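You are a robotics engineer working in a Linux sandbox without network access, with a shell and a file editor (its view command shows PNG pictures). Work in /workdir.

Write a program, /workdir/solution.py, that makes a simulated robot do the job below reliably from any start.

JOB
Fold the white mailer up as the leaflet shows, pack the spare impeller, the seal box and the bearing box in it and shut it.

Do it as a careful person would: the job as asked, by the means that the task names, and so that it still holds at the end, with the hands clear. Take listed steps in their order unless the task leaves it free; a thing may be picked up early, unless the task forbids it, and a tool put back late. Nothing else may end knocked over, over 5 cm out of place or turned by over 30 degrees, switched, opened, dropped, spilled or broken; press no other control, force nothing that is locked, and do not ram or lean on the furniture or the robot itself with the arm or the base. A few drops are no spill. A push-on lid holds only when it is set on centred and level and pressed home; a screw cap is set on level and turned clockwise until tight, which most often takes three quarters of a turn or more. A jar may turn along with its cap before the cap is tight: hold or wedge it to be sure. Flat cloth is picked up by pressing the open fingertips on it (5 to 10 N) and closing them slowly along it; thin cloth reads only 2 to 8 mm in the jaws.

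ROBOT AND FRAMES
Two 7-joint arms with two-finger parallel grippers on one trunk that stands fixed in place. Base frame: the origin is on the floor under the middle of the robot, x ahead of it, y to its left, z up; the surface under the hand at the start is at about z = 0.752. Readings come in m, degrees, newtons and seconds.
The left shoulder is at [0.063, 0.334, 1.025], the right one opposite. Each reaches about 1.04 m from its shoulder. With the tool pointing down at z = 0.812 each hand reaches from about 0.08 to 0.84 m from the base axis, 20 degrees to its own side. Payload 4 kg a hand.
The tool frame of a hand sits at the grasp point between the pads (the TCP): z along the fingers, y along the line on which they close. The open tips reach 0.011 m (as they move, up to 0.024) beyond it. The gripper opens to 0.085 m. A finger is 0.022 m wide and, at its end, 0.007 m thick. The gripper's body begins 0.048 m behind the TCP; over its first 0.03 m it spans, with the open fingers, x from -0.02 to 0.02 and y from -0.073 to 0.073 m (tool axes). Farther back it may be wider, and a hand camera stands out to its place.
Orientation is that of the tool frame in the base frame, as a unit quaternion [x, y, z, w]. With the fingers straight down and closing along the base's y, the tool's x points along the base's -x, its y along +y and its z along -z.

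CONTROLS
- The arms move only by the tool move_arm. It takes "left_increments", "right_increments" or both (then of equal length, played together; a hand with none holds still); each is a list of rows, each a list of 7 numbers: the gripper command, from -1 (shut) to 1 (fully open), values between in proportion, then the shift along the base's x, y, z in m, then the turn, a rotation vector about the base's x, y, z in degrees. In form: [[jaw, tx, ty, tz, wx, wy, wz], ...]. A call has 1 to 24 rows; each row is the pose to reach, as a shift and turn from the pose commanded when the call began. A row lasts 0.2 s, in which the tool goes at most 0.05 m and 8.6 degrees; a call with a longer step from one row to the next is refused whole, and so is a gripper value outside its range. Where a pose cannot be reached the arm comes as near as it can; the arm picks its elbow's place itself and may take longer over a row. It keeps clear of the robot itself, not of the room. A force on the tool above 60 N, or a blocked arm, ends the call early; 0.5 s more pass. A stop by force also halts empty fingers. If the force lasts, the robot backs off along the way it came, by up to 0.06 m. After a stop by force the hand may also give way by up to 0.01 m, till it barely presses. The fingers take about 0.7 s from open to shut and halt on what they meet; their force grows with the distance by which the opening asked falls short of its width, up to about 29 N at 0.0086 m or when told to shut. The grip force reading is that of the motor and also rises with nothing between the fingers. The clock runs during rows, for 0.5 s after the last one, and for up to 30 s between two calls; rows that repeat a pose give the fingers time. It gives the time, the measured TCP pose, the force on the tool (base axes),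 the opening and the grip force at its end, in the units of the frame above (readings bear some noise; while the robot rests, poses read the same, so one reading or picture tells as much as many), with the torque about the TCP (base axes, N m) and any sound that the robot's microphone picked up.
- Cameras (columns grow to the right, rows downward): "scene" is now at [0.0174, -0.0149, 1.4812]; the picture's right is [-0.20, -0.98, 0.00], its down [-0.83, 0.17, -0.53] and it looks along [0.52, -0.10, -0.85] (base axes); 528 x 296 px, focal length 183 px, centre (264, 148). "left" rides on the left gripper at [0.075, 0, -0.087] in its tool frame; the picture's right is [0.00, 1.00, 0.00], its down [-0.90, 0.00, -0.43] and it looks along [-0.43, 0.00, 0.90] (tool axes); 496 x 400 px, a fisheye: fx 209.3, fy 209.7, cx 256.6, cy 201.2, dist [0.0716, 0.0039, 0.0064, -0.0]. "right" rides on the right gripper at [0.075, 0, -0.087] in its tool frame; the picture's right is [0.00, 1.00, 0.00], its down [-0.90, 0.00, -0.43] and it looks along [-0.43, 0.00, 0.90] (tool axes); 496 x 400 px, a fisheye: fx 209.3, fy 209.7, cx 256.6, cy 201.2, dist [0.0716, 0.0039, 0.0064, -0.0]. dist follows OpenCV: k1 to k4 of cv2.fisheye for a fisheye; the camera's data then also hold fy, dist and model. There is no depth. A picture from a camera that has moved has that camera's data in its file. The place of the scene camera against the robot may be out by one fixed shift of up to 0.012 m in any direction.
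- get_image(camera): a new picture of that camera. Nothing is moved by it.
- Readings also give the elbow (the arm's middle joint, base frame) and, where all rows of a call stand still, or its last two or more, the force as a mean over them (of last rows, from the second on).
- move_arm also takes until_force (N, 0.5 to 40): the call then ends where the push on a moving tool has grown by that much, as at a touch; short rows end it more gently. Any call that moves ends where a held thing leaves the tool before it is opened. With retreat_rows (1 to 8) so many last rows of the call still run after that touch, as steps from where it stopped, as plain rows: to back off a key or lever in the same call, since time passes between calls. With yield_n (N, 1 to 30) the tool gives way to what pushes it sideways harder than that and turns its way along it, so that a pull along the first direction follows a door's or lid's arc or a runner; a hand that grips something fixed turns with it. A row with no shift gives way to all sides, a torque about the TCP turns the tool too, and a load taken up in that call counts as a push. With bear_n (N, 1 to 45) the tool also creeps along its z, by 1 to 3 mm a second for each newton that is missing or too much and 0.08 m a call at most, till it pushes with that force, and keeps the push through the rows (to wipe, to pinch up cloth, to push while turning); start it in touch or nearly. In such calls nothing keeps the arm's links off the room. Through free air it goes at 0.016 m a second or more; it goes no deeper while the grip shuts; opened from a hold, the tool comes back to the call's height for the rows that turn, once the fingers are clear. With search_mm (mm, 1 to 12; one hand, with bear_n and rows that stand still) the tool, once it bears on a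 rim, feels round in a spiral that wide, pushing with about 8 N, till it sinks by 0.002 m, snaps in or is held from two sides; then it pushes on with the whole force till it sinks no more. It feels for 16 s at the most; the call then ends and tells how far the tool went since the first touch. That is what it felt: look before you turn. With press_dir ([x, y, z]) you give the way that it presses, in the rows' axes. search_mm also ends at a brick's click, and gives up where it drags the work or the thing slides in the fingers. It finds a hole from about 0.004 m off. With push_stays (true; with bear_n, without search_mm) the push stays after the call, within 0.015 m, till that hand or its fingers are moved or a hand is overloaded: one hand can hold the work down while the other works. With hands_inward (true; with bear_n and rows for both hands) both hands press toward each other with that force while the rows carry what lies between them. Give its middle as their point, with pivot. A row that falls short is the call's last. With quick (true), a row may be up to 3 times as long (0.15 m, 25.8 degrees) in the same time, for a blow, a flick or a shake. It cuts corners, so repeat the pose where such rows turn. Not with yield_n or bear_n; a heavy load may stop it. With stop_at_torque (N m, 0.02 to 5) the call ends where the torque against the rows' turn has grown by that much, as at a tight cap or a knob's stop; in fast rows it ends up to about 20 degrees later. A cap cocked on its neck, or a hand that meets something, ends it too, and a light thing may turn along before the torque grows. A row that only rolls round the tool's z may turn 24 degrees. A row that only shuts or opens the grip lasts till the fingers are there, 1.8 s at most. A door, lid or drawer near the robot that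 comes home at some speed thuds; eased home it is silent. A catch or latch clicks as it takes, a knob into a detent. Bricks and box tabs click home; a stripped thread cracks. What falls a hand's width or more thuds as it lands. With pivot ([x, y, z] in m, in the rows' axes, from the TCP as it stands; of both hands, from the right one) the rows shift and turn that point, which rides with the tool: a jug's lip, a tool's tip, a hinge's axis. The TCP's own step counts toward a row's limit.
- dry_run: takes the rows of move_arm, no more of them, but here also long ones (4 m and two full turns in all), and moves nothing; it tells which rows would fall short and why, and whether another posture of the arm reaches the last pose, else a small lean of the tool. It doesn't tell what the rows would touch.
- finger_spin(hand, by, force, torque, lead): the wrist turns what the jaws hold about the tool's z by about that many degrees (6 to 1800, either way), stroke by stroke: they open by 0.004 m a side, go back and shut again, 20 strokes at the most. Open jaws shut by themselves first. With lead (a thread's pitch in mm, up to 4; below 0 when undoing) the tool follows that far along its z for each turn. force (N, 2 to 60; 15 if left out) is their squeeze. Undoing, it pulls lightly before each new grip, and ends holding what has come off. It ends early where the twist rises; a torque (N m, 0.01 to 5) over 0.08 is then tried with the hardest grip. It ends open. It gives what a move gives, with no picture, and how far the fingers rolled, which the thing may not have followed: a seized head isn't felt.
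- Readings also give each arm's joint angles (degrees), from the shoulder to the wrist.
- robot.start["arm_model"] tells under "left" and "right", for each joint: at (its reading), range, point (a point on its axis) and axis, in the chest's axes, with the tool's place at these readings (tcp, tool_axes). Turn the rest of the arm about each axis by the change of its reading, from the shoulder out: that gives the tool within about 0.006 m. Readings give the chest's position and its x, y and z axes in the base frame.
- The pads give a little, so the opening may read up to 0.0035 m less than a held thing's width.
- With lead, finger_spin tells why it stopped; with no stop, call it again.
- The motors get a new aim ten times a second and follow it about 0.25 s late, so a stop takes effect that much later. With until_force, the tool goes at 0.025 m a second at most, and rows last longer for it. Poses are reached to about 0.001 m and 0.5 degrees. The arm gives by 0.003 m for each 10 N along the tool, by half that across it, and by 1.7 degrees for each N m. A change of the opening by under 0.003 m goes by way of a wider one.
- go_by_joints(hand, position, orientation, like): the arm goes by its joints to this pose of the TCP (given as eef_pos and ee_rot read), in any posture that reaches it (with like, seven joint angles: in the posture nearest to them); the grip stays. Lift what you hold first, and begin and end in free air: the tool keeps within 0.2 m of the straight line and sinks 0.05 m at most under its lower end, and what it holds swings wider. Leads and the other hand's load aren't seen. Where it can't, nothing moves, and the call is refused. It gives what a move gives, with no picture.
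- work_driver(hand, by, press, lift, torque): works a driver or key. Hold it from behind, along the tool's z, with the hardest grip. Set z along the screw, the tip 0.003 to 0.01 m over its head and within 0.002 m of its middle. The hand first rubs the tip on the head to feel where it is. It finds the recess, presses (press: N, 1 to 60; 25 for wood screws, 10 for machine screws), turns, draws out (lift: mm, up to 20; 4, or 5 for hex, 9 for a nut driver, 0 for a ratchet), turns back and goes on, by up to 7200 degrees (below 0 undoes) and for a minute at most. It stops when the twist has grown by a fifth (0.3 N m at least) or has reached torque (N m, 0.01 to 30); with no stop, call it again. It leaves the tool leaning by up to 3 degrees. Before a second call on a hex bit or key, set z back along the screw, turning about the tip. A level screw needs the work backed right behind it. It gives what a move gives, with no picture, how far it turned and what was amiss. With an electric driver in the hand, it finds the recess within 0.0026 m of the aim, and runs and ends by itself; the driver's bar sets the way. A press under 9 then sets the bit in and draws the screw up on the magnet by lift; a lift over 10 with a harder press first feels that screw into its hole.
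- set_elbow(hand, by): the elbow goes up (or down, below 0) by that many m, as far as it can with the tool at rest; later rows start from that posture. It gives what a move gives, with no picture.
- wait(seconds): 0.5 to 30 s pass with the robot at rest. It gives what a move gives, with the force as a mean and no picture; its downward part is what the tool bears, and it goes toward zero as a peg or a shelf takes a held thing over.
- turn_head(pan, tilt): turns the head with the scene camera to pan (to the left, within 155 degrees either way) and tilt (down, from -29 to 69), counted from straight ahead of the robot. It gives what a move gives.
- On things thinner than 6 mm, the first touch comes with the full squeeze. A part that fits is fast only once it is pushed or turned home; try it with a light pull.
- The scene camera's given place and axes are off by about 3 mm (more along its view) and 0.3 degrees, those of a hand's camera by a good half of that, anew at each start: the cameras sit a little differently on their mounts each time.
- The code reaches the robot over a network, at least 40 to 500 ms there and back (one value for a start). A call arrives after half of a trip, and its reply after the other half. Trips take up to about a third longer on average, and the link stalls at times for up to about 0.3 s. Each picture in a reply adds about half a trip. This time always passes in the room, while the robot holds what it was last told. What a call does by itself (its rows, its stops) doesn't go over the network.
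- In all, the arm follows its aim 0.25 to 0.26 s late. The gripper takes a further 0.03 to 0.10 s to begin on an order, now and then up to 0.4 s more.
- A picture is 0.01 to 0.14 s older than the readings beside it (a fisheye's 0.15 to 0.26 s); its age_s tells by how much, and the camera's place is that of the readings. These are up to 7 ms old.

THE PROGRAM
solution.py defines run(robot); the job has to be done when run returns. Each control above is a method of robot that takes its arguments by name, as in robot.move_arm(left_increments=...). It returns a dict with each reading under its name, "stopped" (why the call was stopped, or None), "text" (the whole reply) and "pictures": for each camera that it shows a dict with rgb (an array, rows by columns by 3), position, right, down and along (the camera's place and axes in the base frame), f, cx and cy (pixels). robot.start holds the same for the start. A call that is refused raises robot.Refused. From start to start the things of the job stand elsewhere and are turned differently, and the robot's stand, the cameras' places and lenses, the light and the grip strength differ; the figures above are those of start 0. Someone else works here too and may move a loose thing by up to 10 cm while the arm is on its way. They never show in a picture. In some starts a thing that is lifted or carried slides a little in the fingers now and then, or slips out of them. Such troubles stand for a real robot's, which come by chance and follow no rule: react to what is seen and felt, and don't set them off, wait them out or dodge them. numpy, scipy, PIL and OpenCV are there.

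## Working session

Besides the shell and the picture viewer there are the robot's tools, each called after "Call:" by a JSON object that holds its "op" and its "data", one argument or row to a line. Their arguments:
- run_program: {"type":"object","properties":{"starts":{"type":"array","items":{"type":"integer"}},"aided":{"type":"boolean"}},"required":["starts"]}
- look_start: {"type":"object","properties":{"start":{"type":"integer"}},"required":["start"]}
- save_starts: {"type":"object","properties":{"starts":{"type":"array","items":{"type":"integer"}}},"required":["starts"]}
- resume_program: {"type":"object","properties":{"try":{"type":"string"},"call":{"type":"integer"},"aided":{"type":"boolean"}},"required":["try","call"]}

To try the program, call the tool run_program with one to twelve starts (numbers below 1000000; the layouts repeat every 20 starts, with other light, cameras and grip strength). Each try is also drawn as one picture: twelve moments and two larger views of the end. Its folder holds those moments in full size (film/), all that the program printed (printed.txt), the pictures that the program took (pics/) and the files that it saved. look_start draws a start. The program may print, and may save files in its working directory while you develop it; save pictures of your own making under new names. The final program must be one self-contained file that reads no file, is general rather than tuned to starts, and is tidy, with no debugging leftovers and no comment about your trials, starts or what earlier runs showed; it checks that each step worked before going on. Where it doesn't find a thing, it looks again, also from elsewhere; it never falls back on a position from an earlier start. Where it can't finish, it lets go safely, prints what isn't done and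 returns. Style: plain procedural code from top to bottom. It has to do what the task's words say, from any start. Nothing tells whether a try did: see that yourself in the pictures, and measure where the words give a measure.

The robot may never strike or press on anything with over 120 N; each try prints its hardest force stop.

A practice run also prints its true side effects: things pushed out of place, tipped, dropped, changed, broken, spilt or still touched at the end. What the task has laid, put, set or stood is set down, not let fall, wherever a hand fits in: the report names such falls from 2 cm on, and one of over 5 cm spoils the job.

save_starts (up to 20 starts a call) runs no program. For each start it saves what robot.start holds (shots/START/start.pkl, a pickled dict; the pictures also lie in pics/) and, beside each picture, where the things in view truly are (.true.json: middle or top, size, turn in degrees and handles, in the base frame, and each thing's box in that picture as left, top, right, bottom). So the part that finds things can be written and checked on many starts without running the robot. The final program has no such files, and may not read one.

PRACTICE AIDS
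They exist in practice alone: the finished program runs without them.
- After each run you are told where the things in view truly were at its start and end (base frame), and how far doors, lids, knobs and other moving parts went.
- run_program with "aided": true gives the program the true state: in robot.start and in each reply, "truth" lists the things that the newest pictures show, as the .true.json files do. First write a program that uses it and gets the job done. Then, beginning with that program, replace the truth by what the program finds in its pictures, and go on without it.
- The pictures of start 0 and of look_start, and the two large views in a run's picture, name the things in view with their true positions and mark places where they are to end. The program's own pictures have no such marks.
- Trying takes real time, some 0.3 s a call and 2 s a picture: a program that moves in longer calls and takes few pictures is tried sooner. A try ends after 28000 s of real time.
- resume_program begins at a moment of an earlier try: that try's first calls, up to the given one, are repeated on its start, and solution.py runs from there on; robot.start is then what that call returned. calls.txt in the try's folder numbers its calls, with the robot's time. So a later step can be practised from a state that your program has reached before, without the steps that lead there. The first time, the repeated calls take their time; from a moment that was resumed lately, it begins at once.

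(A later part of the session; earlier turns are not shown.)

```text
truly, parts that move: white mailer left outer wall turns from 90 (shut) to 0 (open) degrees: -0 at the start, -0.1 to 90.4 on the way, 89.6 at the end; white mailer left wall top turns from 90 (shut) to 0 (open) degrees: 0 at the start, 0 to 91.8 on the way, 90.2 at the end; white mailer left back ear turns from 90 (shut) to 0 (open) degrees: 0 at the start, -26.6 to 154.3 on the way, 89.5 at the end; white mailer left inner wall turns from 90 (shut) to 0 (open) degrees: 0 at the start, 0 to 111.2 on the way, 89.3 at the end; white mailer left front ear turns from 90 (shut) to 0 (open) degrees: -0 at the start, -27.1 to 156.6 on the way, 89.5 at the end; white mailer back wall turns from 90 (shut) to 0 (open) degrees: -0 at the start, -0 to 147.4 on the way, 91 at the end; white mailer left lid wing turns from 90 (shut) to 0 (open) degrees: 0 at the start, 0 to 160.4 on the way, 90.6 at the end; white mailer right inner wall turns from 90 (shut) to 0 (open) degrees: 0 at the start, 0 to 110.8 on the way, 90.3 at the end
looking again, because the seal box is not in the fingers
the mailer is folded, packed and shut

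start 106: the program ran to its end; ended at 690 s after 373 calls; force stops 0; side effects: none; picture: runs/051_start106/film.png
truly, at the start (base frame, m): white mailer middle [0.564, -0.017, 0.753], turned 110.0 degrees; spare impeller middle [0.407, 0.263, 0.76], turned -16.0 degrees; white mailer inside top [0.56, -0.018, 0.755], turned 110.0 degrees; seal box middle [0.532, -0.24, 0.76], turned -73.0 degrees; bearing box middle [0.368, -0.459, 0.76], turned -179.0 degrees; white mailer left lid wing middle [0.438, -0.181, 0.753], turned to 0.0 degrees (shut 90.0, open 0.0); white mailer left back ear middle [0.521, -0.153, 0.753], turned to 0.0 degrees (shut 90.0, open 0.0); white mailer left wall top middle [0.624, -0.178, 0.753], turned to 0.0 degrees (shut 90.0, open 0.0); white mailer left inner wall middle [0.637, -0.216, 0.753], turned to 0.0 degrees (shut 90.0, open 0.0); white mailer left outer wall middle [0.609, -0.14, 0.753], turned to -0.0 degrees (shut 90.0, open 0.0); white mailer lid middle [0.398, -0.078, 0.753], turned to -0.0 degrees (shut 90.0, open 0.0); white mailer back wall middle [0.48, -0.048, 0.753], turned to -0.0 degrees (shut 90.0, open 0.0); white mailer right back ear middle [0.443, 0.058, 0.753], turned to 0.0 degrees (shut 90.0, open 0.0); white mailer tuck flap middle [0.32, -0.108, 0.753], turned to -0.0 degrees (shut 90.0, open 0.0); white mailer right outer wall middle [0.518, 0.106, 0.753], turned to -0.0 degrees (shut 90.0, open 0.0); white mailer right wall top middle [0.504, 0.144, 0.753], turned to 0.0 degrees (shut 90.0, open 0.0)
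truly, at the end (base frame, m): white mailer left wall top middle [0.459, 0.094, 0.829], turned to 88.3 degrees (shut 90.0, open 0.0); white mailer right wall top middle [0.456, -0.087, 0.829], turned to 84.1 degrees (shut 90.0, open 0.0); white mailer left outer wall middle [0.459, 0.097, 0.791], turned to 89.6 degrees (shut 90.0, open 0.0); white mailer right outer wall middle [0.455, -0.09, 0.791], turned to 89.7 degrees (shut 90.0, open 0.0); white mailer right lid wing middle [0.458, -0.079, 0.799], turned to 89.2 degrees (shut 90.0, open 0.0); white mailer left inner wall middle [0.459, 0.09, 0.792], turned to 91.1 degrees (shut 90.0, open 0.0); white mailer right inner wall middle [0.456, -0.083, 0.793], turned to 95.3 degrees (shut 90.0, open 0.0); white mailer lid middle [0.458, 0.004, 0.826], turned to 91.6 degrees (shut 90.0, open 0.0); white mailer back wall middle [0.508, 0.003, 0.791], turned to 91.0 degrees (shut 90.0, open 0.0); white mailer tuck flap middle [0.408, 0.005, 0.79], turned to 88.0 degrees (shut 90.0, open 0.0); white mailer front wall middle [0.405, 0.005, 0.791], turned to 89.3 degrees (shut 90.0, open 0.0); leaflet middle [0.858, -0.047, 0.885], turned -88.0 degrees
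truly, parts that move: white mailer left lid wing turns from 90 (shut) to 0 (open) degrees: 0 at the start, 0 to 161.4 on the way, 91.1 at the end; white mailer left back ear turns from 90 (shut) to 0 (open) degrees: 0 at the start, -25.3 to 158 on the way, 89.5 at the end; white mailer left wall top turns from 90 (shut) to 0 (open) degrees: 0 at the start, 0 to 89.1 on the way, 88.3 at the end; white mailer left inner wall turns from 90 (shut) to 0 (open) degrees: 0 at the start, 0 to 104.5 on the way, 91.1 at the end; white mailer left outer wall turns from 90 (shut) to 0 (open) degrees: -0 at the start, -0.1 to 90.3 on the way, 89.6 at the end; white mailer lid turns from 90 (shut) to 0 (open) degrees: -0 at the start, -29.2 to 91.6 on the way, 91.6 at the end; white mailer back wall turns from 90 (shut) to 0 (open) degrees: -0 at the start, -0 to 147 on the way, 91 at the end; white mailer right back ear turns from 90 (shut) to 0 (open) degrees: 0 at the start, -25.3 to 152.6 on the way, 89.5 at the end
the mailer is folded, packed and shut

start 107: the program ran to its end; ended at 641 s after 371 calls; force stops 0; side effects: none; picture: runs/051_start107/film.png
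truly, at the start (base frame, m): white mailer middle [0.448, 0.058, 0.753], turned -119.0 degrees; spare impeller middle [0.394, 0.364, 0.76], turned -167.0 degrees; white mailer inside top [0.451, 0.057, 0.755], turned -119.0 degrees; seal box middle [0.401, -0.405, 0.76], turned -67.0 degrees; bearing box middle [0.473, -0.311, 0.76], turned 95.0 degrees; white mailer left wall top middle [0.531, 0.209, 0.753], turned to 0.0 degrees (shut 90.0, open 0.0); white mailer left outer wall middle [0.511, 0.173, 0.753], turned to -0.0 degrees (shut 90.0, open 0.0); white mailer right lid wing middle [0.548, -0.122, 0.753], turned to 0.0 degrees (shut 90.0, open 0.0); white mailer left inner wall middle [0.55, 0.244, 0.753], turned to 0.0 degrees (shut 90.0, open 0.0); white mailer left front ear middle [0.426, 0.2, 0.753], turned to -0.0 degrees (shut 90.0, open 0.0); white mailer left back ear middle [0.579, 0.115, 0.753], turned to 0.0 degrees (shut 90.0, open 0.0); white mailer right back ear middle [0.47, -0.083, 0.753], turned to 0.0 degrees (shut 90.0, open 0.0); white mailer front wall middle [0.37, 0.101, 0.753], turned to -0.0 degrees (shut 90.0, open 0.0); white mailer back wall middle [0.526, 0.015, 0.753], turned to -0.0 degrees (shut 90.0, open 0.0); white mailer right inner wall middle [0.345, -0.127, 0.753], turned to 0.0 degrees (shut 90.0, open 0.0); white mailer left lid wing middle [0.654, 0.069, 0.753], turned to 0.0 degrees (shut 90.0, open 0.0)
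truly, at the end (base frame, m): white mailer middle [0.439, 0.002, 0.753], turned -93.0 degrees; white mailer right wall top middle [0.434, -0.088, 0.828], turned to 92.0 degrees (shut 90.0, open 0.0); white mailer left wall top middle [0.444, 0.092, 0.828], turned to 92.6 degrees (shut 90.0, open 0.0); white mailer right outer wall middle [0.434, -0.092, 0.791], turned to 89.6 degrees (shut 90.0, open 0.0); white mailer left outer wall middle [0.445, 0.095, 0.791], turned to 89.6 degrees (shut 90.0, open 0.0); white mailer right lid wing middle [0.438, -0.081, 0.799], turned to 89.7 degrees (shut 90.0, open 0.0); white mailer right inner wall middle [0.435, -0.085, 0.792], turned to 87.5 degrees (shut 90.0, open 0.0); white mailer left inner wall middle [0.444, 0.088, 0.792], turned to 86.9 degrees (shut 90.0, open 0.0); white mailer lid middle [0.44, 0.002, 0.826], turned to 91.6 degrees (shut 90.0, open 0.0); white mailer back wall middle [0.49, -0.001, 0.791], turned to 91.0 degrees (shut 90.0, open 0.0); white mailer front wall middle [0.388, 0.005, 0.791], turned to 89.3 degrees (shut 90.0, open 0.0); leaflet middle [0.853, 0.058, 0.885], turned -87.0 degrees
truly, parts that move: white mailer left wall top turns from 90 (shut) to 0 (open) degrees: 0 at the start, -0.1 to 94 on the way, 92.6 at the end; white mailer left outer wall turns from 90 (shut) to 0 (open) degrees: -0 at the start, -0.1 to 90.4 on the way, 89.6 at the end; white mailer right lid wing turns from 90 (shut) to 0 (open) degrees: 0 at the start, 0 to 159.1 on the way, 89.7 at the end; white mailer left inner wall turns from 90 (shut) to 0 (open) degrees: 0 at the start, -0.1 to 111 on the way, 86.9 at the end; white mailer left front ear turns from 90 (shut) to 0 (open) degrees: -0 at the start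, -25.6 to 157 on the way, 89.5 at the end; white mailer left back ear turns from 90 (shut) to 0 (open) degrees: 0 at the start, -27.4 to 153.4 on the way, 89.5 at the end; white mailer right back ear turns from 90 (shut) to 0 (open) degrees: 0 at the start, -27.4 to 156.2 on the way, 89.5 at the end; white mailer front wall turns from 90 (shut) to 0 (open) degrees: -0 at the start, -0 to 145.9 on the way, 89.3 at the end
looking again, because stopped in row 9 (left hand): the held thing left the tool; the commanded pose is now the measured one
the mailer is folded, packed and shut

start 108: the program ran to its end; ended at 669 s after 370 calls; force stops 0; side effects: none; picture: runs/051_start108/film.png
truly, at the start (base frame, m): white mailer middle [0.5, 0.117, 0.753], turned -143.0 degrees; spare impeller middle [0.524, 0.335, 0.76], turned 160.0 degrees; white mailer inside top [0.502, 0.113, 0.755], turned -143.0 degrees; seal box middle [0.558, -0.285, 0.76], turned -109.0 degrees; bearing box middle [0.481, -0.223, 0.76], turned 122.0 degrees; white mailer front wall middle [0.447, 0.187, 0.753], turned to -0.0 degrees (shut 90.0, open 0.0); white mailer right lid wing middle [0.518, -0.089, 0.753], turned to 0.0 degrees (shut 90.0, open 0.0); white mailer right back ear middle [0.463, -0.021, 0.753], turned to 0.0 degrees (shut 90.0, open 0.0); white mailer right front ear middle [0.357, 0.118, 0.753], turned to -0.0 degrees (shut 90.0, open 0.0); white mailer left front ear middle [0.537, 0.254, 0.753], turned to -0.0 degrees (shut 90.0, open 0.0); white mailer right wall top middle [0.363, 0.013, 0.753], turned to -0.0 degrees (shut 90.0, open 0.0); white mailer right inner wall middle [0.331, -0.011, 0.753], turned to -0.0 degrees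 (shut 90.0, open 0.0); white mailer right outer wall middle [0.395, 0.038, 0.753], turned to -0.0 degrees (shut 90.0, open 0.0); white mailer lid middle [0.606, -0.024, 0.753], turned to -0.0 degrees (shut 90.0, open 0.0); white mailer back wall middle [0.554, 0.045, 0.753], turned to -0.0 degrees (shut 90.0, open 0.0); white mailer left outer wall middle [0.605, 0.196, 0.753], turned to -0.0 degrees (shut 90.0, open 0.0)
truly, at the end (base frame, m): white mailer middle [0.429, 0.002, 0.753], turned -93.0 degrees; white mailer left wall top middle [0.434, 0.092, 0.828], turned to 90.9 degrees (shut 90.0, open 0.0); white mailer right wall top middle [0.424, -0.088, 0.829], turned to 89.7 degrees (shut 90.0, open 0.0); white mailer left outer wall middle [0.434, 0.096, 0.791], turned to 89.6 degrees (shut 90.0, open 0.0); white mailer right outer wall middle [0.423, -0.091, 0.791], turned to 89.6 degrees (shut 90.0, open 0.0); white mailer right lid wing middle [0.427, -0.08, 0.799], turned to 90.2 degrees (shut 90.0, open 0.0); white mailer left inner wall middle [0.434, 0.088, 0.792], turned to 88.5 degrees (shut 90.0, open 0.0); white mailer right inner wall middle [0.424, -0.084, 0.792], turned to 89.8 degrees (shut 90.0, open 0.0); white mailer lid middle [0.429, 0.002, 0.826], turned to 91.6 degrees (shut 90.0, open 0.0); white mailer back wall middle [0.48, -0.001, 0.791], turned to 91.0 degrees (shut 90.0, open 0.0); white mailer tuck flap middle [0.38, 0.005, 0.79], turned to 88.0 degrees (shut 90.0, open 0.0); white mailer front wall middle [0.377, 0.005, 0.791], turned to 89.1 degrees (shut 90.0, open 0.0)
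truly, parts that move: white mailer front wall turns from 90 (shut) to 0 (open) degrees: -0 at the start, -1.6 to 146 on the way, 89.1 at the end; white mailer right lid wing turns from 90 (shut) to 0 (open) degrees: 0 at the start, 0 to 159.8 on the way, 90.2 at the end; white mailer right back ear turns from 90 (shut) to 0 (open) degrees: 0 at the start, -27 to 155.2 on the way, 89.5 at the end; white mailer right front ear turns from 90 (shut) to 0 (open) degrees: -0 at the start, -25.9 to 153.5 on the way, 89.5 at the end; white mailer left front ear turns from 90 (shut) to 0 (open) degrees: -0 at the start, -25.9 to 158.9 on the way, 89.5 at the end; white mailer right wall top turns from 90 (shut) to 0 (open) degrees: -0 at the start, -0 to 92.1 on the way, 89.7 at the end; white mailer right inner wall turns from 90 (shut) to 0 (open) degrees: -0 at the start, -0 to 109.9 on the way, 89.8 at the end; white mailer right outer wall turns from 90 (shut) to 0 (open) degrees: -0 at the start, -0 to 90.4 on the way, 89.6 at the end
the mailer is folded, packed and shut

start 109: the program ran to its end; ended at 609 s after 338 calls; force stops 0; side effects: none; picture: runs/051_start109/film.png
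truly, at the start (base frame, m): white mailer middle [0.511, -0.027, 0.753], turned -113.0 degrees; spare impeller middle [0.512, 0.315, 0.76], turned 11.0 degrees; white mailer inside top [0.515, -0.028, 0.755], turned -113.0 degrees; seal box middle [0.675, -0.404, 0.76], turned 154.0 degrees; bearing box middle [0.405, -0.321, 0.76], turned 145.0 degrees; white mailer left wall top middle [0.578, 0.132, 0.753], turned to 0.0 degrees (shut 90.0, open 0.0); white mailer left front ear middle [0.474, 0.111, 0.753], turned to -0.0 degrees (shut 90.0, open 0.0); white mailer left outer wall middle [0.562, 0.094, 0.753], turned to -0.0 degrees (shut 90.0, open 0.0); white mailer left inner wall middle [0.593, 0.169, 0.753], turned to 0.0 degrees (shut 90.0, open 0.0); white mailer left back ear middle [0.636, 0.043, 0.753], turned to 0.0 degrees (shut 90.0, open 0.0); white mailer right inner wall middle [0.429, -0.222, 0.753], turned to 0.0 degrees (shut 90.0, open 0.0); white mailer front wall middle [0.43, 0.008, 0.753], turned to -0.0 degrees (shut 90.0, open 0.0); white mailer right wall top middle [0.445, -0.185, 0.753], turned to 0.0 degrees (shut 90.0, open 0.0); white mailer right outer wall middle [0.461, -0.147, 0.753], turned to -0.0 degrees (shut 90.0, open 0.0); white mailer right back ear middle [0.548, -0.165, 0.753], turned to 0.0 degrees (shut 90.0, open 0.0); white mailer back wall middle [0.594, -0.061, 0.753], turned to -0.0 degrees (shut 90.0, open 0.0)
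truly, at the end (base frame, m): white mailer right wall top middle [0.426, -0.087, 0.829], turned to 89.8 degrees (shut 90.0, open 0.0); white mailer left wall top middle [0.433, 0.094, 0.828], turned to 90.4 degrees (shut 90.0, open 0.0); white mailer right outer wall middle [0.426, -0.09, 0.791], turned to 89.6 degrees (shut 90.0, open 0.0); white mailer left outer wall middle [0.433, 0.097, 0.791], turned to 89.6 degrees (shut 90.0, open 0.0); white mailer right lid wing middle [0.429, -0.078, 0.799], turned to 91.4 degrees (shut 90.0, open 0.0); white mailer right inner wall middle [0.426, -0.083, 0.792], turned to 89.7 degrees (shut 90.0, open 0.0); white mailer left inner wall middle [0.433, 0.09, 0.792], turned to 89.0 degrees (shut 90.0, open 0.0); white mailer lid middle [0.43, 0.004, 0.826], turned to 91.6 degrees (shut 90.0, open 0.0); white mailer back wall middle [0.48, 0.002, 0.791], turned to 91.0 degrees (shut 90.0, open 0.0); white mailer tuck flap middle [0.38, 0.005, 0.79], turned to 88.1 degrees (shut 90.0, open 0.0); white mailer front wall middle [0.377, 0.006, 0.791], turned to 89.3 degrees (shut 90.0, open 0.0)
truly, parts that move: white mailer left wall top turns from 90 (shut) to 0 (open) degrees: 0 at the start, 0 to 91.7 on the way, 90.4 at the end; white mailer left front ear turns from 90 (shut) to 0 (open) degrees: -0 at the start, -27.9 to 153.9 on the way, 89.5 at the end; white mailer left outer wall turns from 90 (shut) to 0 (open) degrees: -0 at the start, -0.1 to 90.4 on the way, 89.6 at the end; white mailer left inner wall turns from 90 (shut) to 0 (open) degrees: 0 at the start, 0 to 109.7 on the way, 89 at the end; white mailer left back ear turns from 90 (shut) to 0 (open) degrees: 0 at the start, -25.6 to 157.9 on the way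, 89.5 at the end; white mailer right inner wall turns from 90 (shut) to 0 (open) degrees: 0 at the start, 0 to 103.3 on the way, 89.7 at the end; white mailer front wall turns from 90 (shut) to 0 (open) degrees: -0 at the start, -1.1 to 147.1 on the way, 89.3 at the end; white mailer right wall top turns from 90 (shut) to 0 (open) degrees: 0 at the start, 0 to 91.6 on the way, 89.8 at the end
the mailer is folded, packed and shut
```

```bash
cd /workdir && ls runs/051_start100; ls runs/051_start100/pics | grep png | tail -30; grep -n get_image runs/051_start100/calls.txt | tail -24; cat dev/mont.py
```

```text
calls.txt
film
film.png
pics
printed.txt
solution.py
274_right.png
278_right.png
296_left.png
297_right.png
299_left.png
302_right.png
304_right.png
309_right.png
316_left.png
317_right.png
319_left.png
325_scene.png
326_left.png
327_right.png
329_right.png
331_right.png
335_right.png
348_left.png
349_right.png
351_left.png
356_left.png
357_right.png
369_left.png
370_right.png
382_left.png
383_right.png
407_left.png
408_right.png
411_left.png
412_right.png
265:265 547.5 s get_image
269:269 553.5 s get_image
276:276 566.8 s get_image
277:277 567.3 s get_image
279:279 571.3 s get_image
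284:284 580.5 s get_image
285:285 581.0 s get_image
286:286 581.4 s get_image
288:288 584.5 s get_image
290:290 587.5 s get_image
294:294 593.8 s get_image
306:306 615.5 s get_image
307:307 616.0 s get_image
309:309 620.1 s get_image
314:314 627.5 s get_image
315:315 627.9 s get_image
326:326 653.9 s get_image
327:327 654.4 s get_image
338:338 682.6 s get_image
339:339 683.1 s get_image
362:362 748.8 s get_image
363:363 749.3 s get_image
365:365 754.9 s get_image
366:366 755.4 s get_image
import sys, pickle, glob
from PIL import Image, ImageDraw
def load(f):
    return Image.fromarray(pickle.load(open(f,'rb'))['rgb']) if f.endswith('pkl') else Image.open(f).convert('RGB')
out, cols, sc = sys.argv[1], int(sys.argv[2]), float(sys.argv[3])
fs = sys.argv[4:]
ims=[load(f) for f in fs]
ims=[i.resize((int(i.width*sc),int(i.height*sc)),Image.LANCZOS) for i in ims]
w=max(i.width for i in ims); h=max(i.height for i in ims)
W=Image.new('RGB',(w*min(cols,len(ims)),h*((len(ims)+cols-1)//cols)))
for k,i in enumerate(ims):
    ImageDraw.Draw(i).text((3,3),fs[k].split('/')[-1],fill=(255,255,0))
    W.paste(i,((k%cols)*w,(k//cols)*h))
W.save(out)
```

View /workdir/runs/051_start106/film.png

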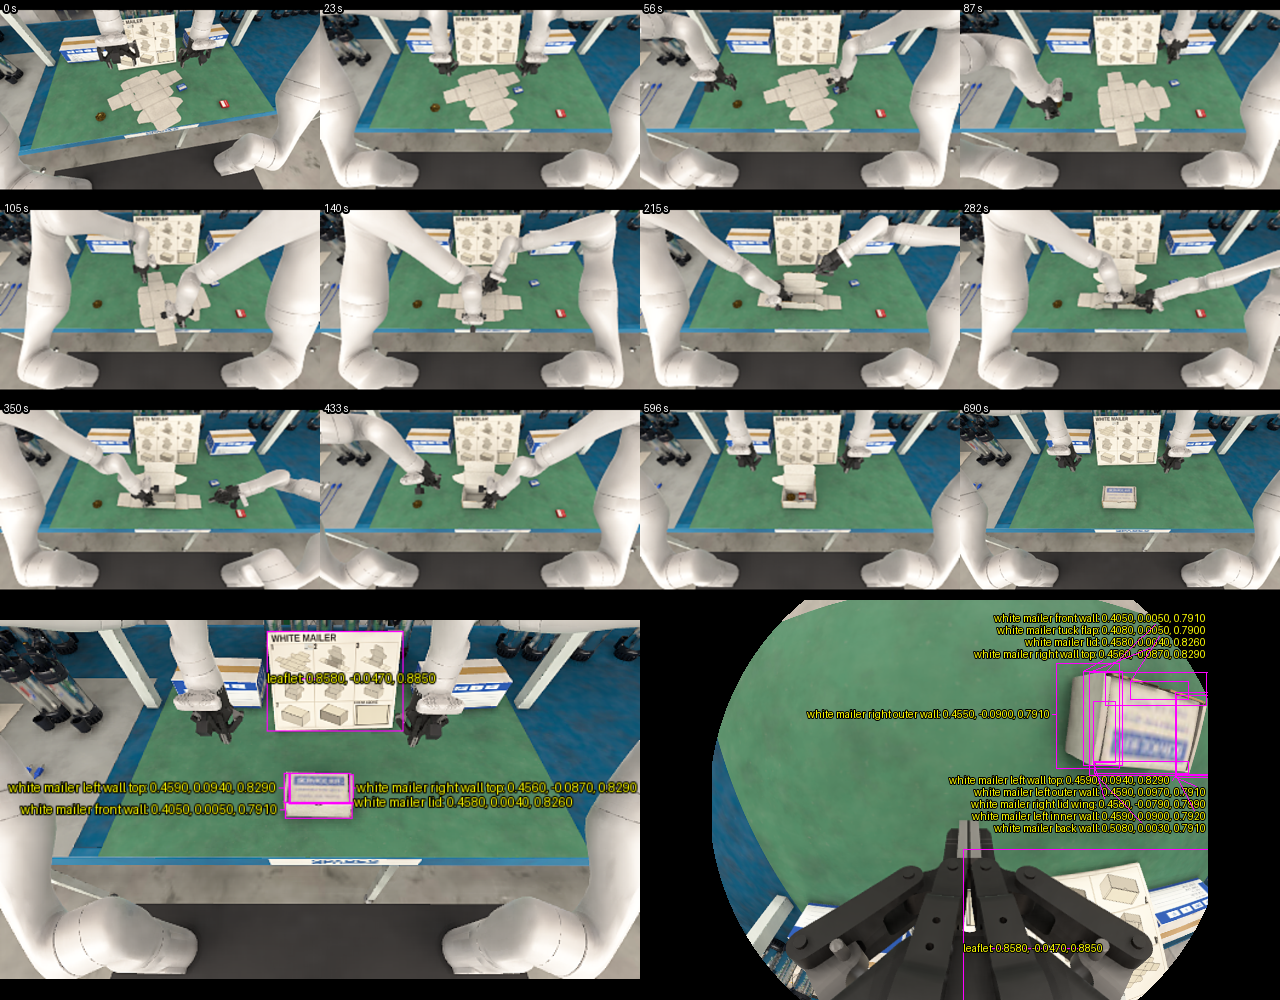

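```bash
cd /workdir && cat > dev/inside.py <<'EOF'
import sys,glob,os,subprocess
fs=[]
for d in sorted(glob.glob('runs/%s_start*'%sys.argv[1])):
    names=sorted(os.listdir(d+'/pics'))
    L=[int(n.split('_')[0]) for n in names if n.endswith('_left.png')]
    R={int(n.split('_')[0]) for n in names if n.endswith('_right.png')}
    k=max(k for k in L if k+1 not in R)
    fs.append('%s/pics/%03d_left.png'%(d,k))
from PIL import Image, ImageDraw
cols=4
W=Image.new('RGB',(cols*372,300*((len(fs)+cols-1)//cols)))
for k,f in enumerate(fs):
    i=Image.open(f).convert('RGB').resize((372,300),Image.LANCZOS)
    ImageDraw.Draw(i).text((3,3),f.split('/')[1],fill=(255,255,0))
    W.paste(i,(k%cols*372,k//cols*300))
W.save('/tmp/inside.png')
EOF
python3 dev/inside.py 051; for d in runs/051_start*; do echo $d $(grep -ci "thud" $d/calls.txt $d/printed.txt); done; head -5 runs/051_start100/calls.txt
```

```text
runs/051_start100 runs/051_start100/calls.txt:0 runs/051_start100/printed.txt:0
runs/051_start101 runs/051_start101/calls.txt:0 runs/051_start101/printed.txt:0
runs/051_start102 runs/051_start102/calls.txt:0 runs/051_start102/printed.txt:0
runs/051_start103 runs/051_start103/calls.txt:0 runs/051_start103/printed.txt:0
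runs/051_start104 runs/051_start104/calls.txt:0 runs/051_start104/printed.txt:0
runs/051_start105 runs/051_start105/calls.txt:0 runs/051_start105/printed.txt:0
runs/051_start106 runs/051_start106/calls.txt:0 runs/051_start106/printed.txt:0
runs/051_start107 runs/051_start107/calls.txt:0 runs/051_start107/printed.txt:0
runs/051_start108 runs/051_start108/calls.txt:0 runs/051_start108/printed.txt:0
runs/051_start109 runs/051_start109/calls.txt:0 runs/051_start109/printed.txt:0
1 1.4 s turn_head
2 5.0 s go_by_joints
3 20.8 s go_by_joints
4 22.2 s move_arm
5 22.5 s get_image
```

View /tmp/inside.png

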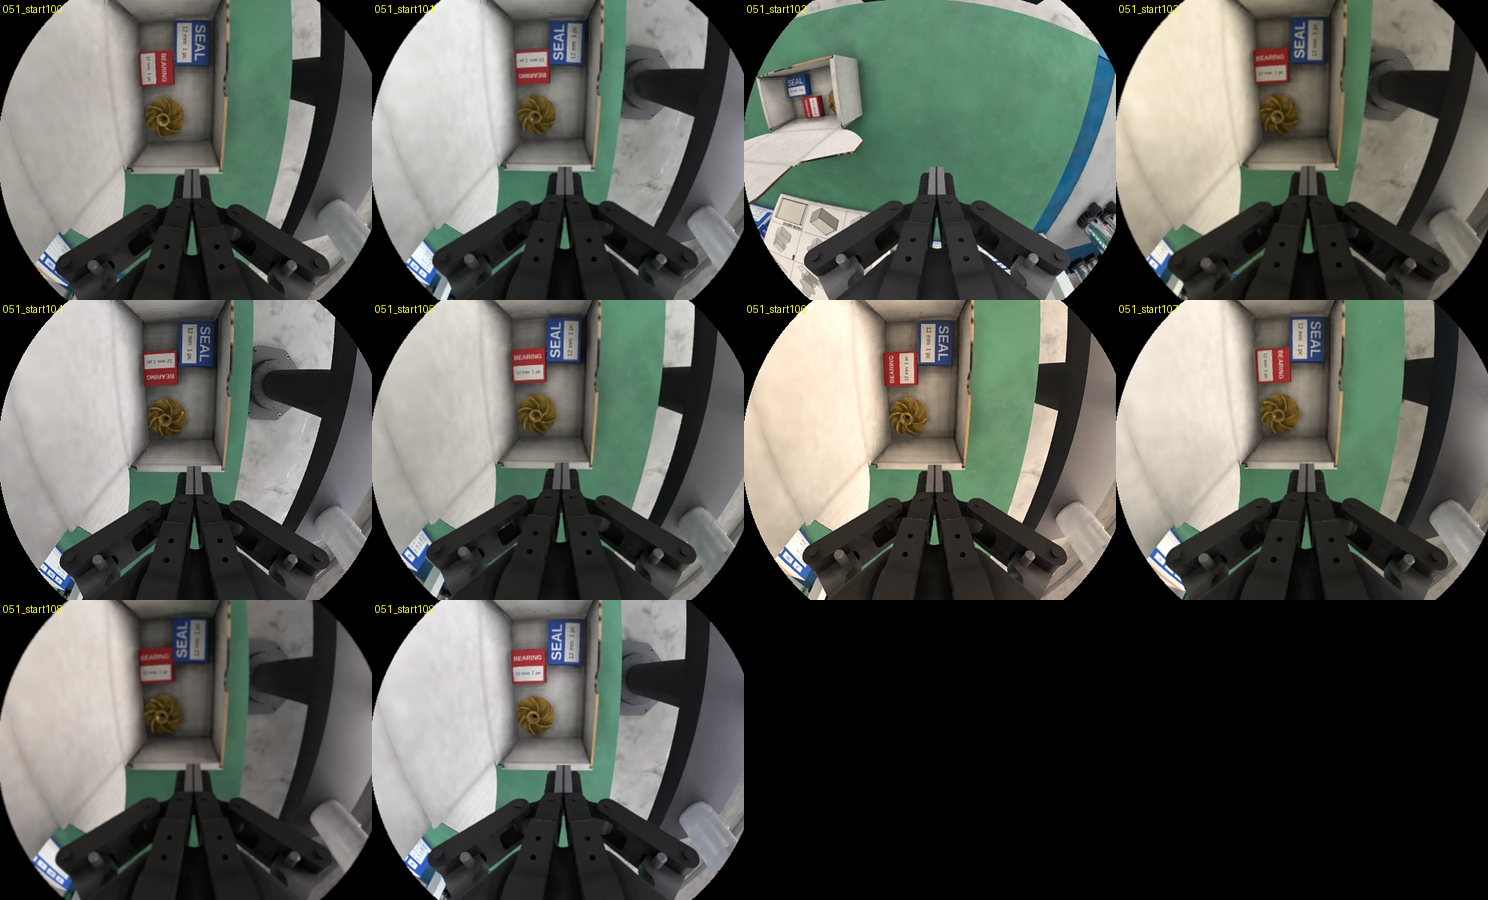

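Call:
{"op": "run_program", "data": {
  "starts": [110,111,112,113,114,115,116,117,118,119],
  "aided": false
}}

```text
start 110: the program ran to its end; ended at 679 s after 343 calls; force stops 0; side effects: none; picture: runs/052_start110/film.png
truly, at the start (base frame, m): white mailer middle [0.38, 0.057, 0.753], turned -81.0 degrees; spare impeller middle [0.453, 0.419, 0.76], turned 121.0 degrees; white mailer inside top [0.384, 0.057, 0.755], turned -81.0 degrees; seal box middle [0.3, -0.147, 0.76], turned -69.0 degrees; bearing box middle [0.472, -0.325, 0.76], turned 37.0 degrees; white mailer right inner wall middle [0.414, -0.152, 0.753], turned to 0.0 degrees (shut 90.0, open 0.0); white mailer left lid wing middle [0.535, 0.193, 0.753], turned to 0.0 degrees (shut 90.0, open 0.0); white mailer right wall top middle [0.408, -0.113, 0.753], turned to 0.0 degrees (shut 90.0, open 0.0); white mailer left back ear middle [0.448, 0.182, 0.753], turned to 0.0 degrees (shut 90.0, open 0.0); white mailer right back ear middle [0.485, -0.041, 0.753], turned to 0.0 degrees (shut 90.0, open 0.0); white mailer right outer wall middle [0.401, -0.073, 0.753], turned to -0.0 degrees (shut 90.0, open 0.0); white mailer right lid wing middle [0.571, -0.023, 0.753], turned to 0.0 degrees (shut 90.0, open 0.0); white mailer left inner wall middle [0.346, 0.266, 0.753], turned to 0.0 degrees (shut 90.0, open 0.0); white mailer left wall top middle [0.352, 0.226, 0.753], turned to 0.0 degrees (shut 90.0, open 0.0); white mailer left outer wall middle [0.359, 0.186, 0.753], turned to -0.0 degrees (shut 90.0, open 0.0); white mailer lid middle [0.554, 0.085, 0.753], turned to -0.0 degrees (shut 90.0, open 0.0)
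truly, at the end (base frame, m): white mailer right wall top middle [0.39, -0.088, 0.829], turned to 88.6 degrees (shut 90.0, open 0.0); white mailer left wall top middle [0.39, 0.092, 0.829], turned to 90.2 degrees (shut 90.0, open 0.0); white mailer right outer wall middle [0.39, -0.091, 0.791], turned to 89.6 degrees (shut 90.0, open 0.0); white mailer left outer wall middle [0.39, 0.096, 0.791], turned to 89.6 degrees (shut 90.0, open 0.0); white mailer right lid wing middle [0.393, -0.08, 0.799], turned to 90.2 degrees (shut 90.0, open 0.0); white mailer right inner wall middle [0.39, -0.084, 0.792], turned to 90.9 degrees (shut 90.0, open 0.0); white mailer left inner wall middle [0.39, 0.088, 0.792], turned to 89.2 degrees (shut 90.0, open 0.0); white mailer lid middle [0.39, 0.002, 0.826], turned to 91.6 degrees (shut 90.0, open 0.0); white mailer back wall middle [0.441, 0.002, 0.791], turned to 91.0 degrees (shut 90.0, open 0.0); white mailer tuck flap middle [0.341, 0.002, 0.79], turned to 88.0 degrees (shut 90.0, open 0.0); white mailer front wall middle [0.338, 0.002, 0.791], turned to 89.3 degrees (shut 90.0, open 0.0); leaflet middle [0.805, 0.031, 0.885], turned -89.0 degrees
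truly, parts that move: white mailer right inner wall turns from 90 (shut) to 0 (open) degrees: 0 at the start, 0 to 103.2 on the way, 90.9 at the end; white mailer left lid wing turns from 90 (shut) to 0 (open) degrees: 0 at the start, 0 to 161.5 on the way, 91.7 at the end; white mailer right wall top turns from 90 (shut) to 0 (open) degrees: 0 at the start, 0 to 90.8 on the way, 88.6 at the end; white mailer left back ear turns from 90 (shut) to 0 (open) degrees: 0 at the start, -27.8 to 156.3 on the way, 89.5 at the end; white mailer right back ear turns from 90 (shut) to 0 (open) degrees: 0 at the start, -27.8 to 154.5 on the way, 89.5 at the end; white mailer right outer wall turns from 90 (shut) to 0 (open) degrees: -0 at the start, -0 to 90.4 on the way, 89.6 at the end; white mailer right lid wing turns from 90 (shut) to 0 (open) degrees: 0 at the start, 0 to 159.2 on the way, 90.2 at the end; white mailer left inner wall turns from 90 (shut) to 0 (open) degrees: 0 at the start, 0 to 107.4 on the way, 89.2 at the end
the mailer is folded, packed and shut

start 111: the program ran to its end; ended at 723 s after 364 calls; force stops 0; side effects: none; picture: runs/052_start111/film.png
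truly, at the start (base frame, m): white mailer middle [0.48, 0.093, 0.753], turned -85.0 degrees; spare impeller middle [0.386, 0.295, 0.76], turned 116.0 degrees; white mailer inside top [0.484, 0.093, 0.755], turned -85.0 degrees; seal box middle [0.481, -0.277, 0.76], turned -112.0 degrees; bearing box middle [0.672, -0.181, 0.76], turned 63.0 degrees; white mailer left back ear middle [0.559, 0.212, 0.753], turned to 0.0 degrees (shut 90.0, open 0.0); white mailer left outer wall middle [0.47, 0.223, 0.753], turned to -0.0 degrees (shut 90.0, open 0.0); white mailer right inner wall middle [0.497, -0.119, 0.753], turned to 0.0 degrees (shut 90.0, open 0.0); white mailer left wall top middle [0.467, 0.264, 0.753], turned to 0.0 degrees (shut 90.0, open 0.0); white mailer back wall middle [0.569, 0.1, 0.753], turned to -0.0 degrees (shut 90.0, open 0.0); white mailer right wall top middle [0.494, -0.079, 0.753], turned to 0.0 degrees (shut 90.0, open 0.0); white mailer left inner wall middle [0.464, 0.304, 0.753], turned to 0.0 degrees (shut 90.0, open 0.0); white mailer left front ear middle [0.384, 0.198, 0.753], turned to -0.0 degrees (shut 90.0, open 0.0); white mailer left lid wing middle [0.646, 0.216, 0.753], turned to 0.0 degrees (shut 90.0, open 0.0); white mailer front wall middle [0.392, 0.085, 0.753], turned to -0.0 degrees (shut 90.0, open 0.0); white mailer right outer wall middle [0.491, -0.038, 0.753], turned to -0.0 degrees (shut 90.0, open 0.0)
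truly, at the end (base frame, m): white mailer middle [0.432, -0.002, 0.753], turned -91.0 degrees; white mailer right wall top middle [0.431, -0.092, 0.829], turned to 88.9 degrees (shut 90.0, open 0.0); white mailer left wall top middle [0.433, 0.089, 0.829], turned to 90.2 degrees (shut 90.0, open 0.0); white mailer right outer wall middle [0.431, -0.095, 0.791], turned to 89.6 degrees (shut 90.0, open 0.0); white mailer left outer wall middle [0.433, 0.092, 0.791], turned to 89.6 degrees (shut 90.0, open 0.0); white mailer right lid wing middle [0.433, -0.084, 0.799], turned to 90.2 degrees (shut 90.0, open 0.0); white mailer right inner wall middle [0.431, -0.088, 0.792], turned to 90.5 degrees (shut 90.0, open 0.0); white mailer left inner wall middle [0.433, 0.085, 0.792], turned to 89.3 degrees (shut 90.0, open 0.0); white mailer left front ear middle [0.403, 0.089, 0.79], turned to 89.4 degrees (shut 90.0, open 0.0); white mailer lid middle [0.432, -0.002, 0.826], turned to 91.6 degrees (shut 90.0, open 0.0); white mailer back wall middle [0.483, -0.002, 0.791], turned to 91.0 degrees (shut 90.0, open 0.0); white mailer front wall middle [0.379, -0.001, 0.791], turned to 88.5 degrees (shut 90.0, open 0.0); leaflet middle [0.903, 0.059, 0.885], turned -89.0 degrees
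truly, parts that move: white mailer left back ear turns from 90 (shut) to 0 (open) degrees: 0 at the start, -26.2 to 153.2 on the way, 89.5 at the end; white mailer left outer wall turns from 90 (shut) to 0 (open) degrees: -0 at the start, -0.1 to 90.4 on the way, 89.6 at the end; white mailer right inner wall turns from 90 (shut) to 0 (open) degrees: 0 at the start, 0 to 110 on the way, 90.5 at the end; white mailer left wall top turns from 90 (shut) to 0 (open) degrees: 0 at the start, 0 to 91.3 on the way, 90.2 at the end; white mailer back wall turns from 90 (shut) to 0 (open) degrees: -0 at the start, -0 to 147.2 on the way, 91 at the end; white mailer right wall top turns from 90 (shut) to 0 (open) degrees: 0 at the start, 0 to 91.2 on the way, 88.9 at the end; white mailer left inner wall turns from 90 (shut) to 0 (open) degrees: 0 at the start, 0 to 111.3 on the way, 89.3 at the end; white mailer left front ear turns from 90 (shut) to 0 (open) degrees: -0 at the start, -27.9 to 157.5 on the way, 89.4 at the end
the mailer is folded, packed and shut

start 112: the program ran to its end; ended at 638 s after 337 calls; force stops 0; side effects: none; picture: runs/052_start112/film.png
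truly, at the start (base frame, m): white mailer middle [0.571, -0.079, 0.753], turned -115.0 degrees; spare impeller middle [0.501, 0.196, 0.76], turned -3.0 degrees; white mailer inside top [0.575, -0.08, 0.755], turned -115.0 degrees; seal box middle [0.603, -0.322, 0.76], turned -113.0 degrees; bearing box middle [0.692, -0.365, 0.76], turned -114.0 degrees; white mailer right inner wall middle [0.482, -0.271, 0.753], turned to 0.0 degrees (shut 90.0, open 0.0); white mailer right wall top middle [0.499, -0.234, 0.753], turned to 0.0 degrees (shut 90.0, open 0.0); white mailer right back ear middle [0.603, -0.218, 0.753], turned to 0.0 degrees (shut 90.0, open 0.0); white mailer right outer wall middle [0.516, -0.197, 0.753], turned to -0.0 degrees (shut 90.0, open 0.0); white mailer left front ear middle [0.539, 0.061, 0.753], turned to -0.0 degrees (shut 90.0, open 0.0); white mailer right lid wing middle [0.684, -0.252, 0.753], turned to 0.0 degrees (shut 90.0, open 0.0); white mailer front wall middle [0.49, -0.041, 0.753], turned to -0.0 degrees (shut 90.0, open 0.0); white mailer left outer wall middle [0.626, 0.04, 0.753], turned to -0.0 degrees (shut 90.0, open 0.0); white mailer left wall top middle [0.643, 0.077, 0.753], turned to 0.0 degrees (shut 90.0, open 0.0); white mailer right front ear middle [0.444, -0.144, 0.753], turned to -0.0 degrees (shut 90.0, open 0.0); white mailer left inner wall middle [0.66, 0.114, 0.753], turned to 0.0 degrees (shut 90.0, open 0.0)
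truly, at the end (base frame, m): white mailer middle [0.528, 0.002, 0.753], turned -91.0 degrees; white mailer left wall top middle [0.53, 0.092, 0.828], turned to 91.8 degrees (shut 90.0, open 0.0); white mailer right wall top middle [0.527, -0.088, 0.828], turned to 90.5 degrees (shut 90.0, open 0.0); white mailer left outer wall middle [0.53, 0.095, 0.791], turned to 89.6 degrees (shut 90.0, open 0.0); white mailer right outer wall middle [0.527, -0.092, 0.791], turned to 89.6 degrees (shut 90.0, open 0.0); white mailer right lid wing middle [0.53, -0.08, 0.799], turned to 89.8 degrees (shut 90.0, open 0.0); white mailer left inner wall middle [0.53, 0.088, 0.792], turned to 87.7 degrees (shut 90.0, open 0.0); white mailer right inner wall middle [0.527, -0.085, 0.792], turned to 89.0 degrees (shut 90.0, open 0.0); white mailer lid middle [0.529, 0.002, 0.826], turned to 91.6 degrees (shut 90.0, open 0.0); white mailer back wall middle [0.579, 0.001, 0.791], turned to 91.0 degrees (shut 90.0, open 0.0); white mailer tuck flap middle [0.48, 0.002, 0.79], turned to 88.0 degrees (shut 90.0, open 0.0); white mailer front wall middle [0.476, 0.002, 0.791], turned to 89.3 degrees (shut 90.0, open 0.0)
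truly, parts that move: white mailer right inner wall turns from 90 (shut) to 0 (open) degrees: 0 at the start, 0 to 110.5 on the way, 89 at the end; white mailer right wall top turns from 90 (shut) to 0 (open) degrees: 0 at the start, 0 to 92.7 on the way, 90.5 at the end; white mailer right back ear turns from 90 (shut) to 0 (open) degrees: 0 at the start, -24.7 to 153.9 on the way, 89.5 at the end; white mailer right outer wall turns from 90 (shut) to 0 (open) degrees: -0 at the start, -0 to 90.3 on the way, 89.6 at the end; white mailer left front ear turns from 90 (shut) to 0 (open) degrees: -0 at the start, -28.2 to 155.7 on the way, 89.5 at the end; white mailer right lid wing turns from 90 (shut) to 0 (open) degrees: 0 at the start, 0 to 158.9 on the way, 89.8 at the end; white mailer front wall turns from 90 (shut) to 0 (open) degrees: -0 at the start, -1.7 to 147.3 on the way, 89.3 at the end; white mailer left outer wall turns from 90 (shut) to 0 (open) degrees: -0 at the start, -0.1 to 90.3 on the way, 89.6 at the end
the mailer is folded, packed and shut

start 113: the program ran to its end; ended at 677 s after 337 calls; force stops 0; side effects: none; picture: runs/052_start113/film.png
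truly, at the start (base frame, m): white mailer middle [0.544, -0.063, 0.753], turned -83.0 degrees; spare impeller middle [0.63, 0.398, 0.76], turned -8.0 degrees; white mailer inside top [0.548, -0.063, 0.755], turned -83.0 degrees; seal box middle [0.749, -0.305, 0.76], turned -163.0 degrees; bearing box middle [0.477, -0.266, 0.76], turned -71.0 degrees; white mailer left inner wall middle [0.518, 0.147, 0.753], turned to 0.0 degrees (shut 90.0, open 0.0); white mailer right front ear middle [0.471, -0.186, 0.753], turned to -0.0 degrees (shut 90.0, open 0.0); white mailer left wall top middle [0.523, 0.107, 0.753], turned to 0.0 degrees (shut 90.0, open 0.0); white mailer right wall top middle [0.565, -0.234, 0.753], turned to 0.0 degrees (shut 90.0, open 0.0); white mailer right outer wall middle [0.56, -0.193, 0.753], turned to -0.0 degrees (shut 90.0, open 0.0); white mailer right inner wall middle [0.57, -0.274, 0.753], turned to 0.0 degrees (shut 90.0, open 0.0); white mailer left outer wall middle [0.528, 0.067, 0.753], turned to -0.0 degrees (shut 90.0, open 0.0); white mailer left front ear middle [0.443, 0.038, 0.753], turned to -0.0 degrees (shut 90.0, open 0.0); white mailer left back ear middle [0.617, 0.059, 0.753], turned to 0.0 degrees (shut 90.0, open 0.0); white mailer front wall middle [0.456, -0.074, 0.753], turned to -0.0 degrees (shut 90.0, open 0.0); white mailer right back ear middle [0.644, -0.165, 0.753], turned to 0.0 degrees (shut 90.0, open 0.0)
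truly, at the end (base frame, m): white mailer right wall top middle [0.521, -0.091, 0.829], turned to 89.0 degrees (shut 90.0, open 0.0); white mailer left wall top middle [0.524, 0.089, 0.829], turned to 90.2 degrees (shut 90.0, open 0.0); white mailer right outer wall middle [0.521, -0.095, 0.791], turned to 89.6 degrees (shut 90.0, open 0.0); white mailer left outer wall middle [0.524, 0.092, 0.791], turned to 89.6 degrees (shut 90.0, open 0.0); white mailer right lid wing middle [0.524, -0.083, 0.799], turned to 90.6 degrees (shut 90.0, open 0.0); white mailer right inner wall middle [0.521, -0.088, 0.792], turned to 90.5 degrees (shut 90.0, open 0.0); white mailer left inner wall middle [0.524, 0.085, 0.792], turned to 89.3 degrees (shut 90.0, open 0.0); white mailer lid middle [0.523, -0.001, 0.826], turned to 91.6 degrees (shut 90.0, open 0.0); white mailer back wall middle [0.573, -0.002, 0.791], turned to 91.0 degrees (shut 90.0, open 0.0); white mailer tuck flap middle [0.474, 0.0, 0.79], turned to 88.0 degrees (shut 90.0, open 0.0); white mailer front wall middle [0.471, 0.0, 0.791], turned to 89.3 degrees (shut 90.0, open 0.0)
truly, parts that move: white mailer left inner wall turns from 90 (shut) to 0 (open) degrees: 0 at the start, 0 to 110.7 on the way, 89.3 at the end; white mailer right front ear turns from 90 (shut) to 0 (open) degrees: -0 at the start, -31.2 to 157 on the way, 89.5 at the end; white mailer left wall top turns from 90 (shut) to 0 (open) degrees: 0 at the start, 0 to 91.6 on the way, 90.2 at the end; white mailer right wall top turns from 90 (shut) to 0 (open) degrees: 0 at the start, 0 to 91.6 on the way, 89 at the end; white mailer right outer wall turns from 90 (shut) to 0 (open) degrees: -0 at the start, -0 to 90.3 on the way, 89.6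 at the end; white mailer right inner wall turns from 90 (shut) to 0 (open) degrees: 0 at the start, 0 to 109.7 on the way, 90.5 at the end; white mailer left outer wall turns from 90 (shut) to 0 (open) degrees: -0 at the start, -0.1 to 90.3 on the way, 89.6 at the end; white mailer left front ear turns from 90 (shut) to 0 (open) degrees: -0 at the start, -31.2 to 156.2 on the way, 89.5 at the end
the mailer is folded, packed and shut

start 114: the program ran to its end; ended at 654 s after 330 calls; force stops 0; side effects: none; picture: runs/052_start114/film.png
truly, at the start (base frame, m): white mailer middle [0.436, -0.028, 0.753], turned -81.0 degrees; spare impeller middle [0.352, 0.368, 0.76], turned 37.0 degrees; white mailer inside top [0.44, -0.027, 0.755], turned -81.0 degrees; seal box middle [0.596, -0.29, 0.76], turned -121.0 degrees; bearing box middle [0.35, -0.283, 0.76], turned 121.0 degrees; white mailer right inner wall middle [0.469, -0.237, 0.753], turned to 0.0 degrees (shut 90.0, open 0.0); white mailer right wall top middle [0.463, -0.197, 0.753], turned to 0.0 degrees (shut 90.0, open 0.0); white mailer left wall top middle [0.409, 0.142, 0.753], turned to 0.0 degrees (shut 90.0, open 0.0); white mailer right outer wall middle [0.457, -0.157, 0.753], turned to -0.0 degrees (shut 90.0, open 0.0); white mailer left inner wall middle [0.403, 0.181, 0.753], turned to 0.0 degrees (shut 90.0, open 0.0); white mailer left outer wall middle [0.416, 0.102, 0.753], turned to -0.0 degrees (shut 90.0, open 0.0); white mailer left back ear middle [0.505, 0.097, 0.753], turned to 0.0 degrees (shut 90.0, open 0.0); white mailer right back ear middle [0.54, -0.125, 0.753], turned to 0.0 degrees (shut 90.0, open 0.0); white mailer right front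 ear middle [0.367, -0.153, 0.753], turned to -0.0 degrees (shut 90.0, open 0.0); white mailer left front ear middle [0.332, 0.07, 0.753], turned to -0.0 degrees (shut 90.0, open 0.0); white mailer left lid wing middle [0.592, 0.108, 0.753], turned to 0.0 degrees (shut 90.0, open 0.0)
truly, at the end (base frame, m): white mailer middle [0.45, -0.001, 0.753], turned -89.0 degrees; white mailer left wall top middle [0.449, 0.09, 0.828], turned to 91.6 degrees (shut 90.0, open 0.0); white mailer right wall top middle [0.451, -0.091, 0.828], turned to 90.4 degrees (shut 90.0, open 0.0); white mailer left outer wall middle [0.449, 0.093, 0.791], turned to 89.6 degrees (shut 90.0, open 0.0); white mailer right outer wall middle [0.451, -0.094, 0.791], turned to 89.6 degrees (shut 90.0, open 0.0); white mailer right lid wing middle [0.454, -0.083, 0.799], turned to 89.6 degrees (shut 90.0, open 0.0); white mailer left inner wall middle [0.449, 0.086, 0.792], turned to 87.9 degrees (shut 90.0, open 0.0); white mailer right inner wall middle [0.451, -0.087, 0.792], turned to 89.0 degrees (shut 90.0, open 0.0); white mailer lid middle [0.45, -0.001, 0.826], turned to 91.5 degrees (shut 90.0, open 0.0); white mailer back wall middle [0.501, 0.0, 0.791], turned to 91.0 degrees (shut 90.0, open 0.0); white mailer tuck flap middle [0.401, -0.001, 0.79], turned to 88.2 degrees (shut 90.0, open 0.0); white mailer front wall middle [0.398, -0.001, 0.791], turned to 89.3 degrees (shut 90.0, open 0.0); leaflet middle [0.861, 0.022, 0.885], turned -88.0 degrees
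truly, parts that move: white mailer right inner wall turns from 90 (shut) to 0 (open) degrees: 0 at the start, 0 to 109.3 on the way, 89 at the end; white mailer right wall top turns from 90 (shut) to 0 (open) degrees: 0 at the start, 0 to 92.5 on the way, 90.4 at the end; white mailer left wall top turns from 90 (shut) to 0 (open) degrees: 0 at the start, 0 to 93.1 on the way, 91.6 at the end; white mailer right outer wall turns from 90 (shut) to 0 (open) degrees: -0 at the start, -0 to 90.4 on the way, 89.6 at the end; white mailer left inner wall turns from 90 (shut) to 0 (open) degrees: 0 at the start, 0 to 110.3 on the way, 87.9 at the end; white mailer left outer wall turns from 90 (shut) to 0 (open) degrees: -0 at the start, -0.1 to 90.3 on the way, 89.6 at the end; white mailer left back ear turns from 90 (shut) to 0 (open) degrees: 0 at the start, -27.2 to 155.8 on the way, 89.5 at the end; white mailer right back ear turns from 90 (shut) to 0 (open) degrees: 0 at the start, -27.2 to 155.1 on the way, 89.5 at the end
the mailer is folded, packed and shut

start 115: the program ran to its end; ended at 600 s after 344 calls; force stops 0; side effects: none; picture: runs/052_start115/film.png
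truly, at the start (base frame, m): white mailer middle [0.465, 0.067, 0.753], turned -59.0 degrees; spare impeller middle [0.418, 0.339, 0.76], turned -18.0 degrees; white mailer inside top [0.468, 0.069, 0.755], turned -59.0 degrees; seal box middle [0.494, -0.325, 0.76], turned 54.0 degrees; bearing box middle [0.435, -0.219, 0.76], turned -146.0 degrees; white mailer left back ear middle [0.481, 0.209, 0.753], turned to 0.0 degrees (shut 90.0, open 0.0); white mailer left lid wing middle [0.558, 0.252, 0.753], turned to 0.0 degrees (shut 90.0, open 0.0); white mailer back wall middle [0.541, 0.113, 0.753], turned to -0.0 degrees (shut 90.0, open 0.0); white mailer left outer wall middle [0.397, 0.179, 0.753], turned to -0.0 degrees (shut 90.0, open 0.0); white mailer left wall top middle [0.376, 0.214, 0.753], turned to 0.0 degrees (shut 90.0, open 0.0); white mailer lid middle [0.616, 0.159, 0.753], turned to -0.0 degrees (shut 90.0, open 0.0); white mailer left inner wall middle [0.355, 0.249, 0.753], turned to 0.0 degrees (shut 90.0, open 0.0); white mailer tuck flap middle [0.687, 0.202, 0.753], turned to -0.0 degrees (shut 90.0, open 0.0); white mailer left front ear middle [0.331, 0.119, 0.753], turned to -0.0 degrees (shut 90.0, open 0.0); white mailer right back ear middle [0.598, 0.016, 0.753], turned to 0.0 degrees (shut 90.0, open 0.0); white mailer front wall middle [0.389, 0.021, 0.753], turned to -0.0 degrees (shut 90.0, open 0.0)
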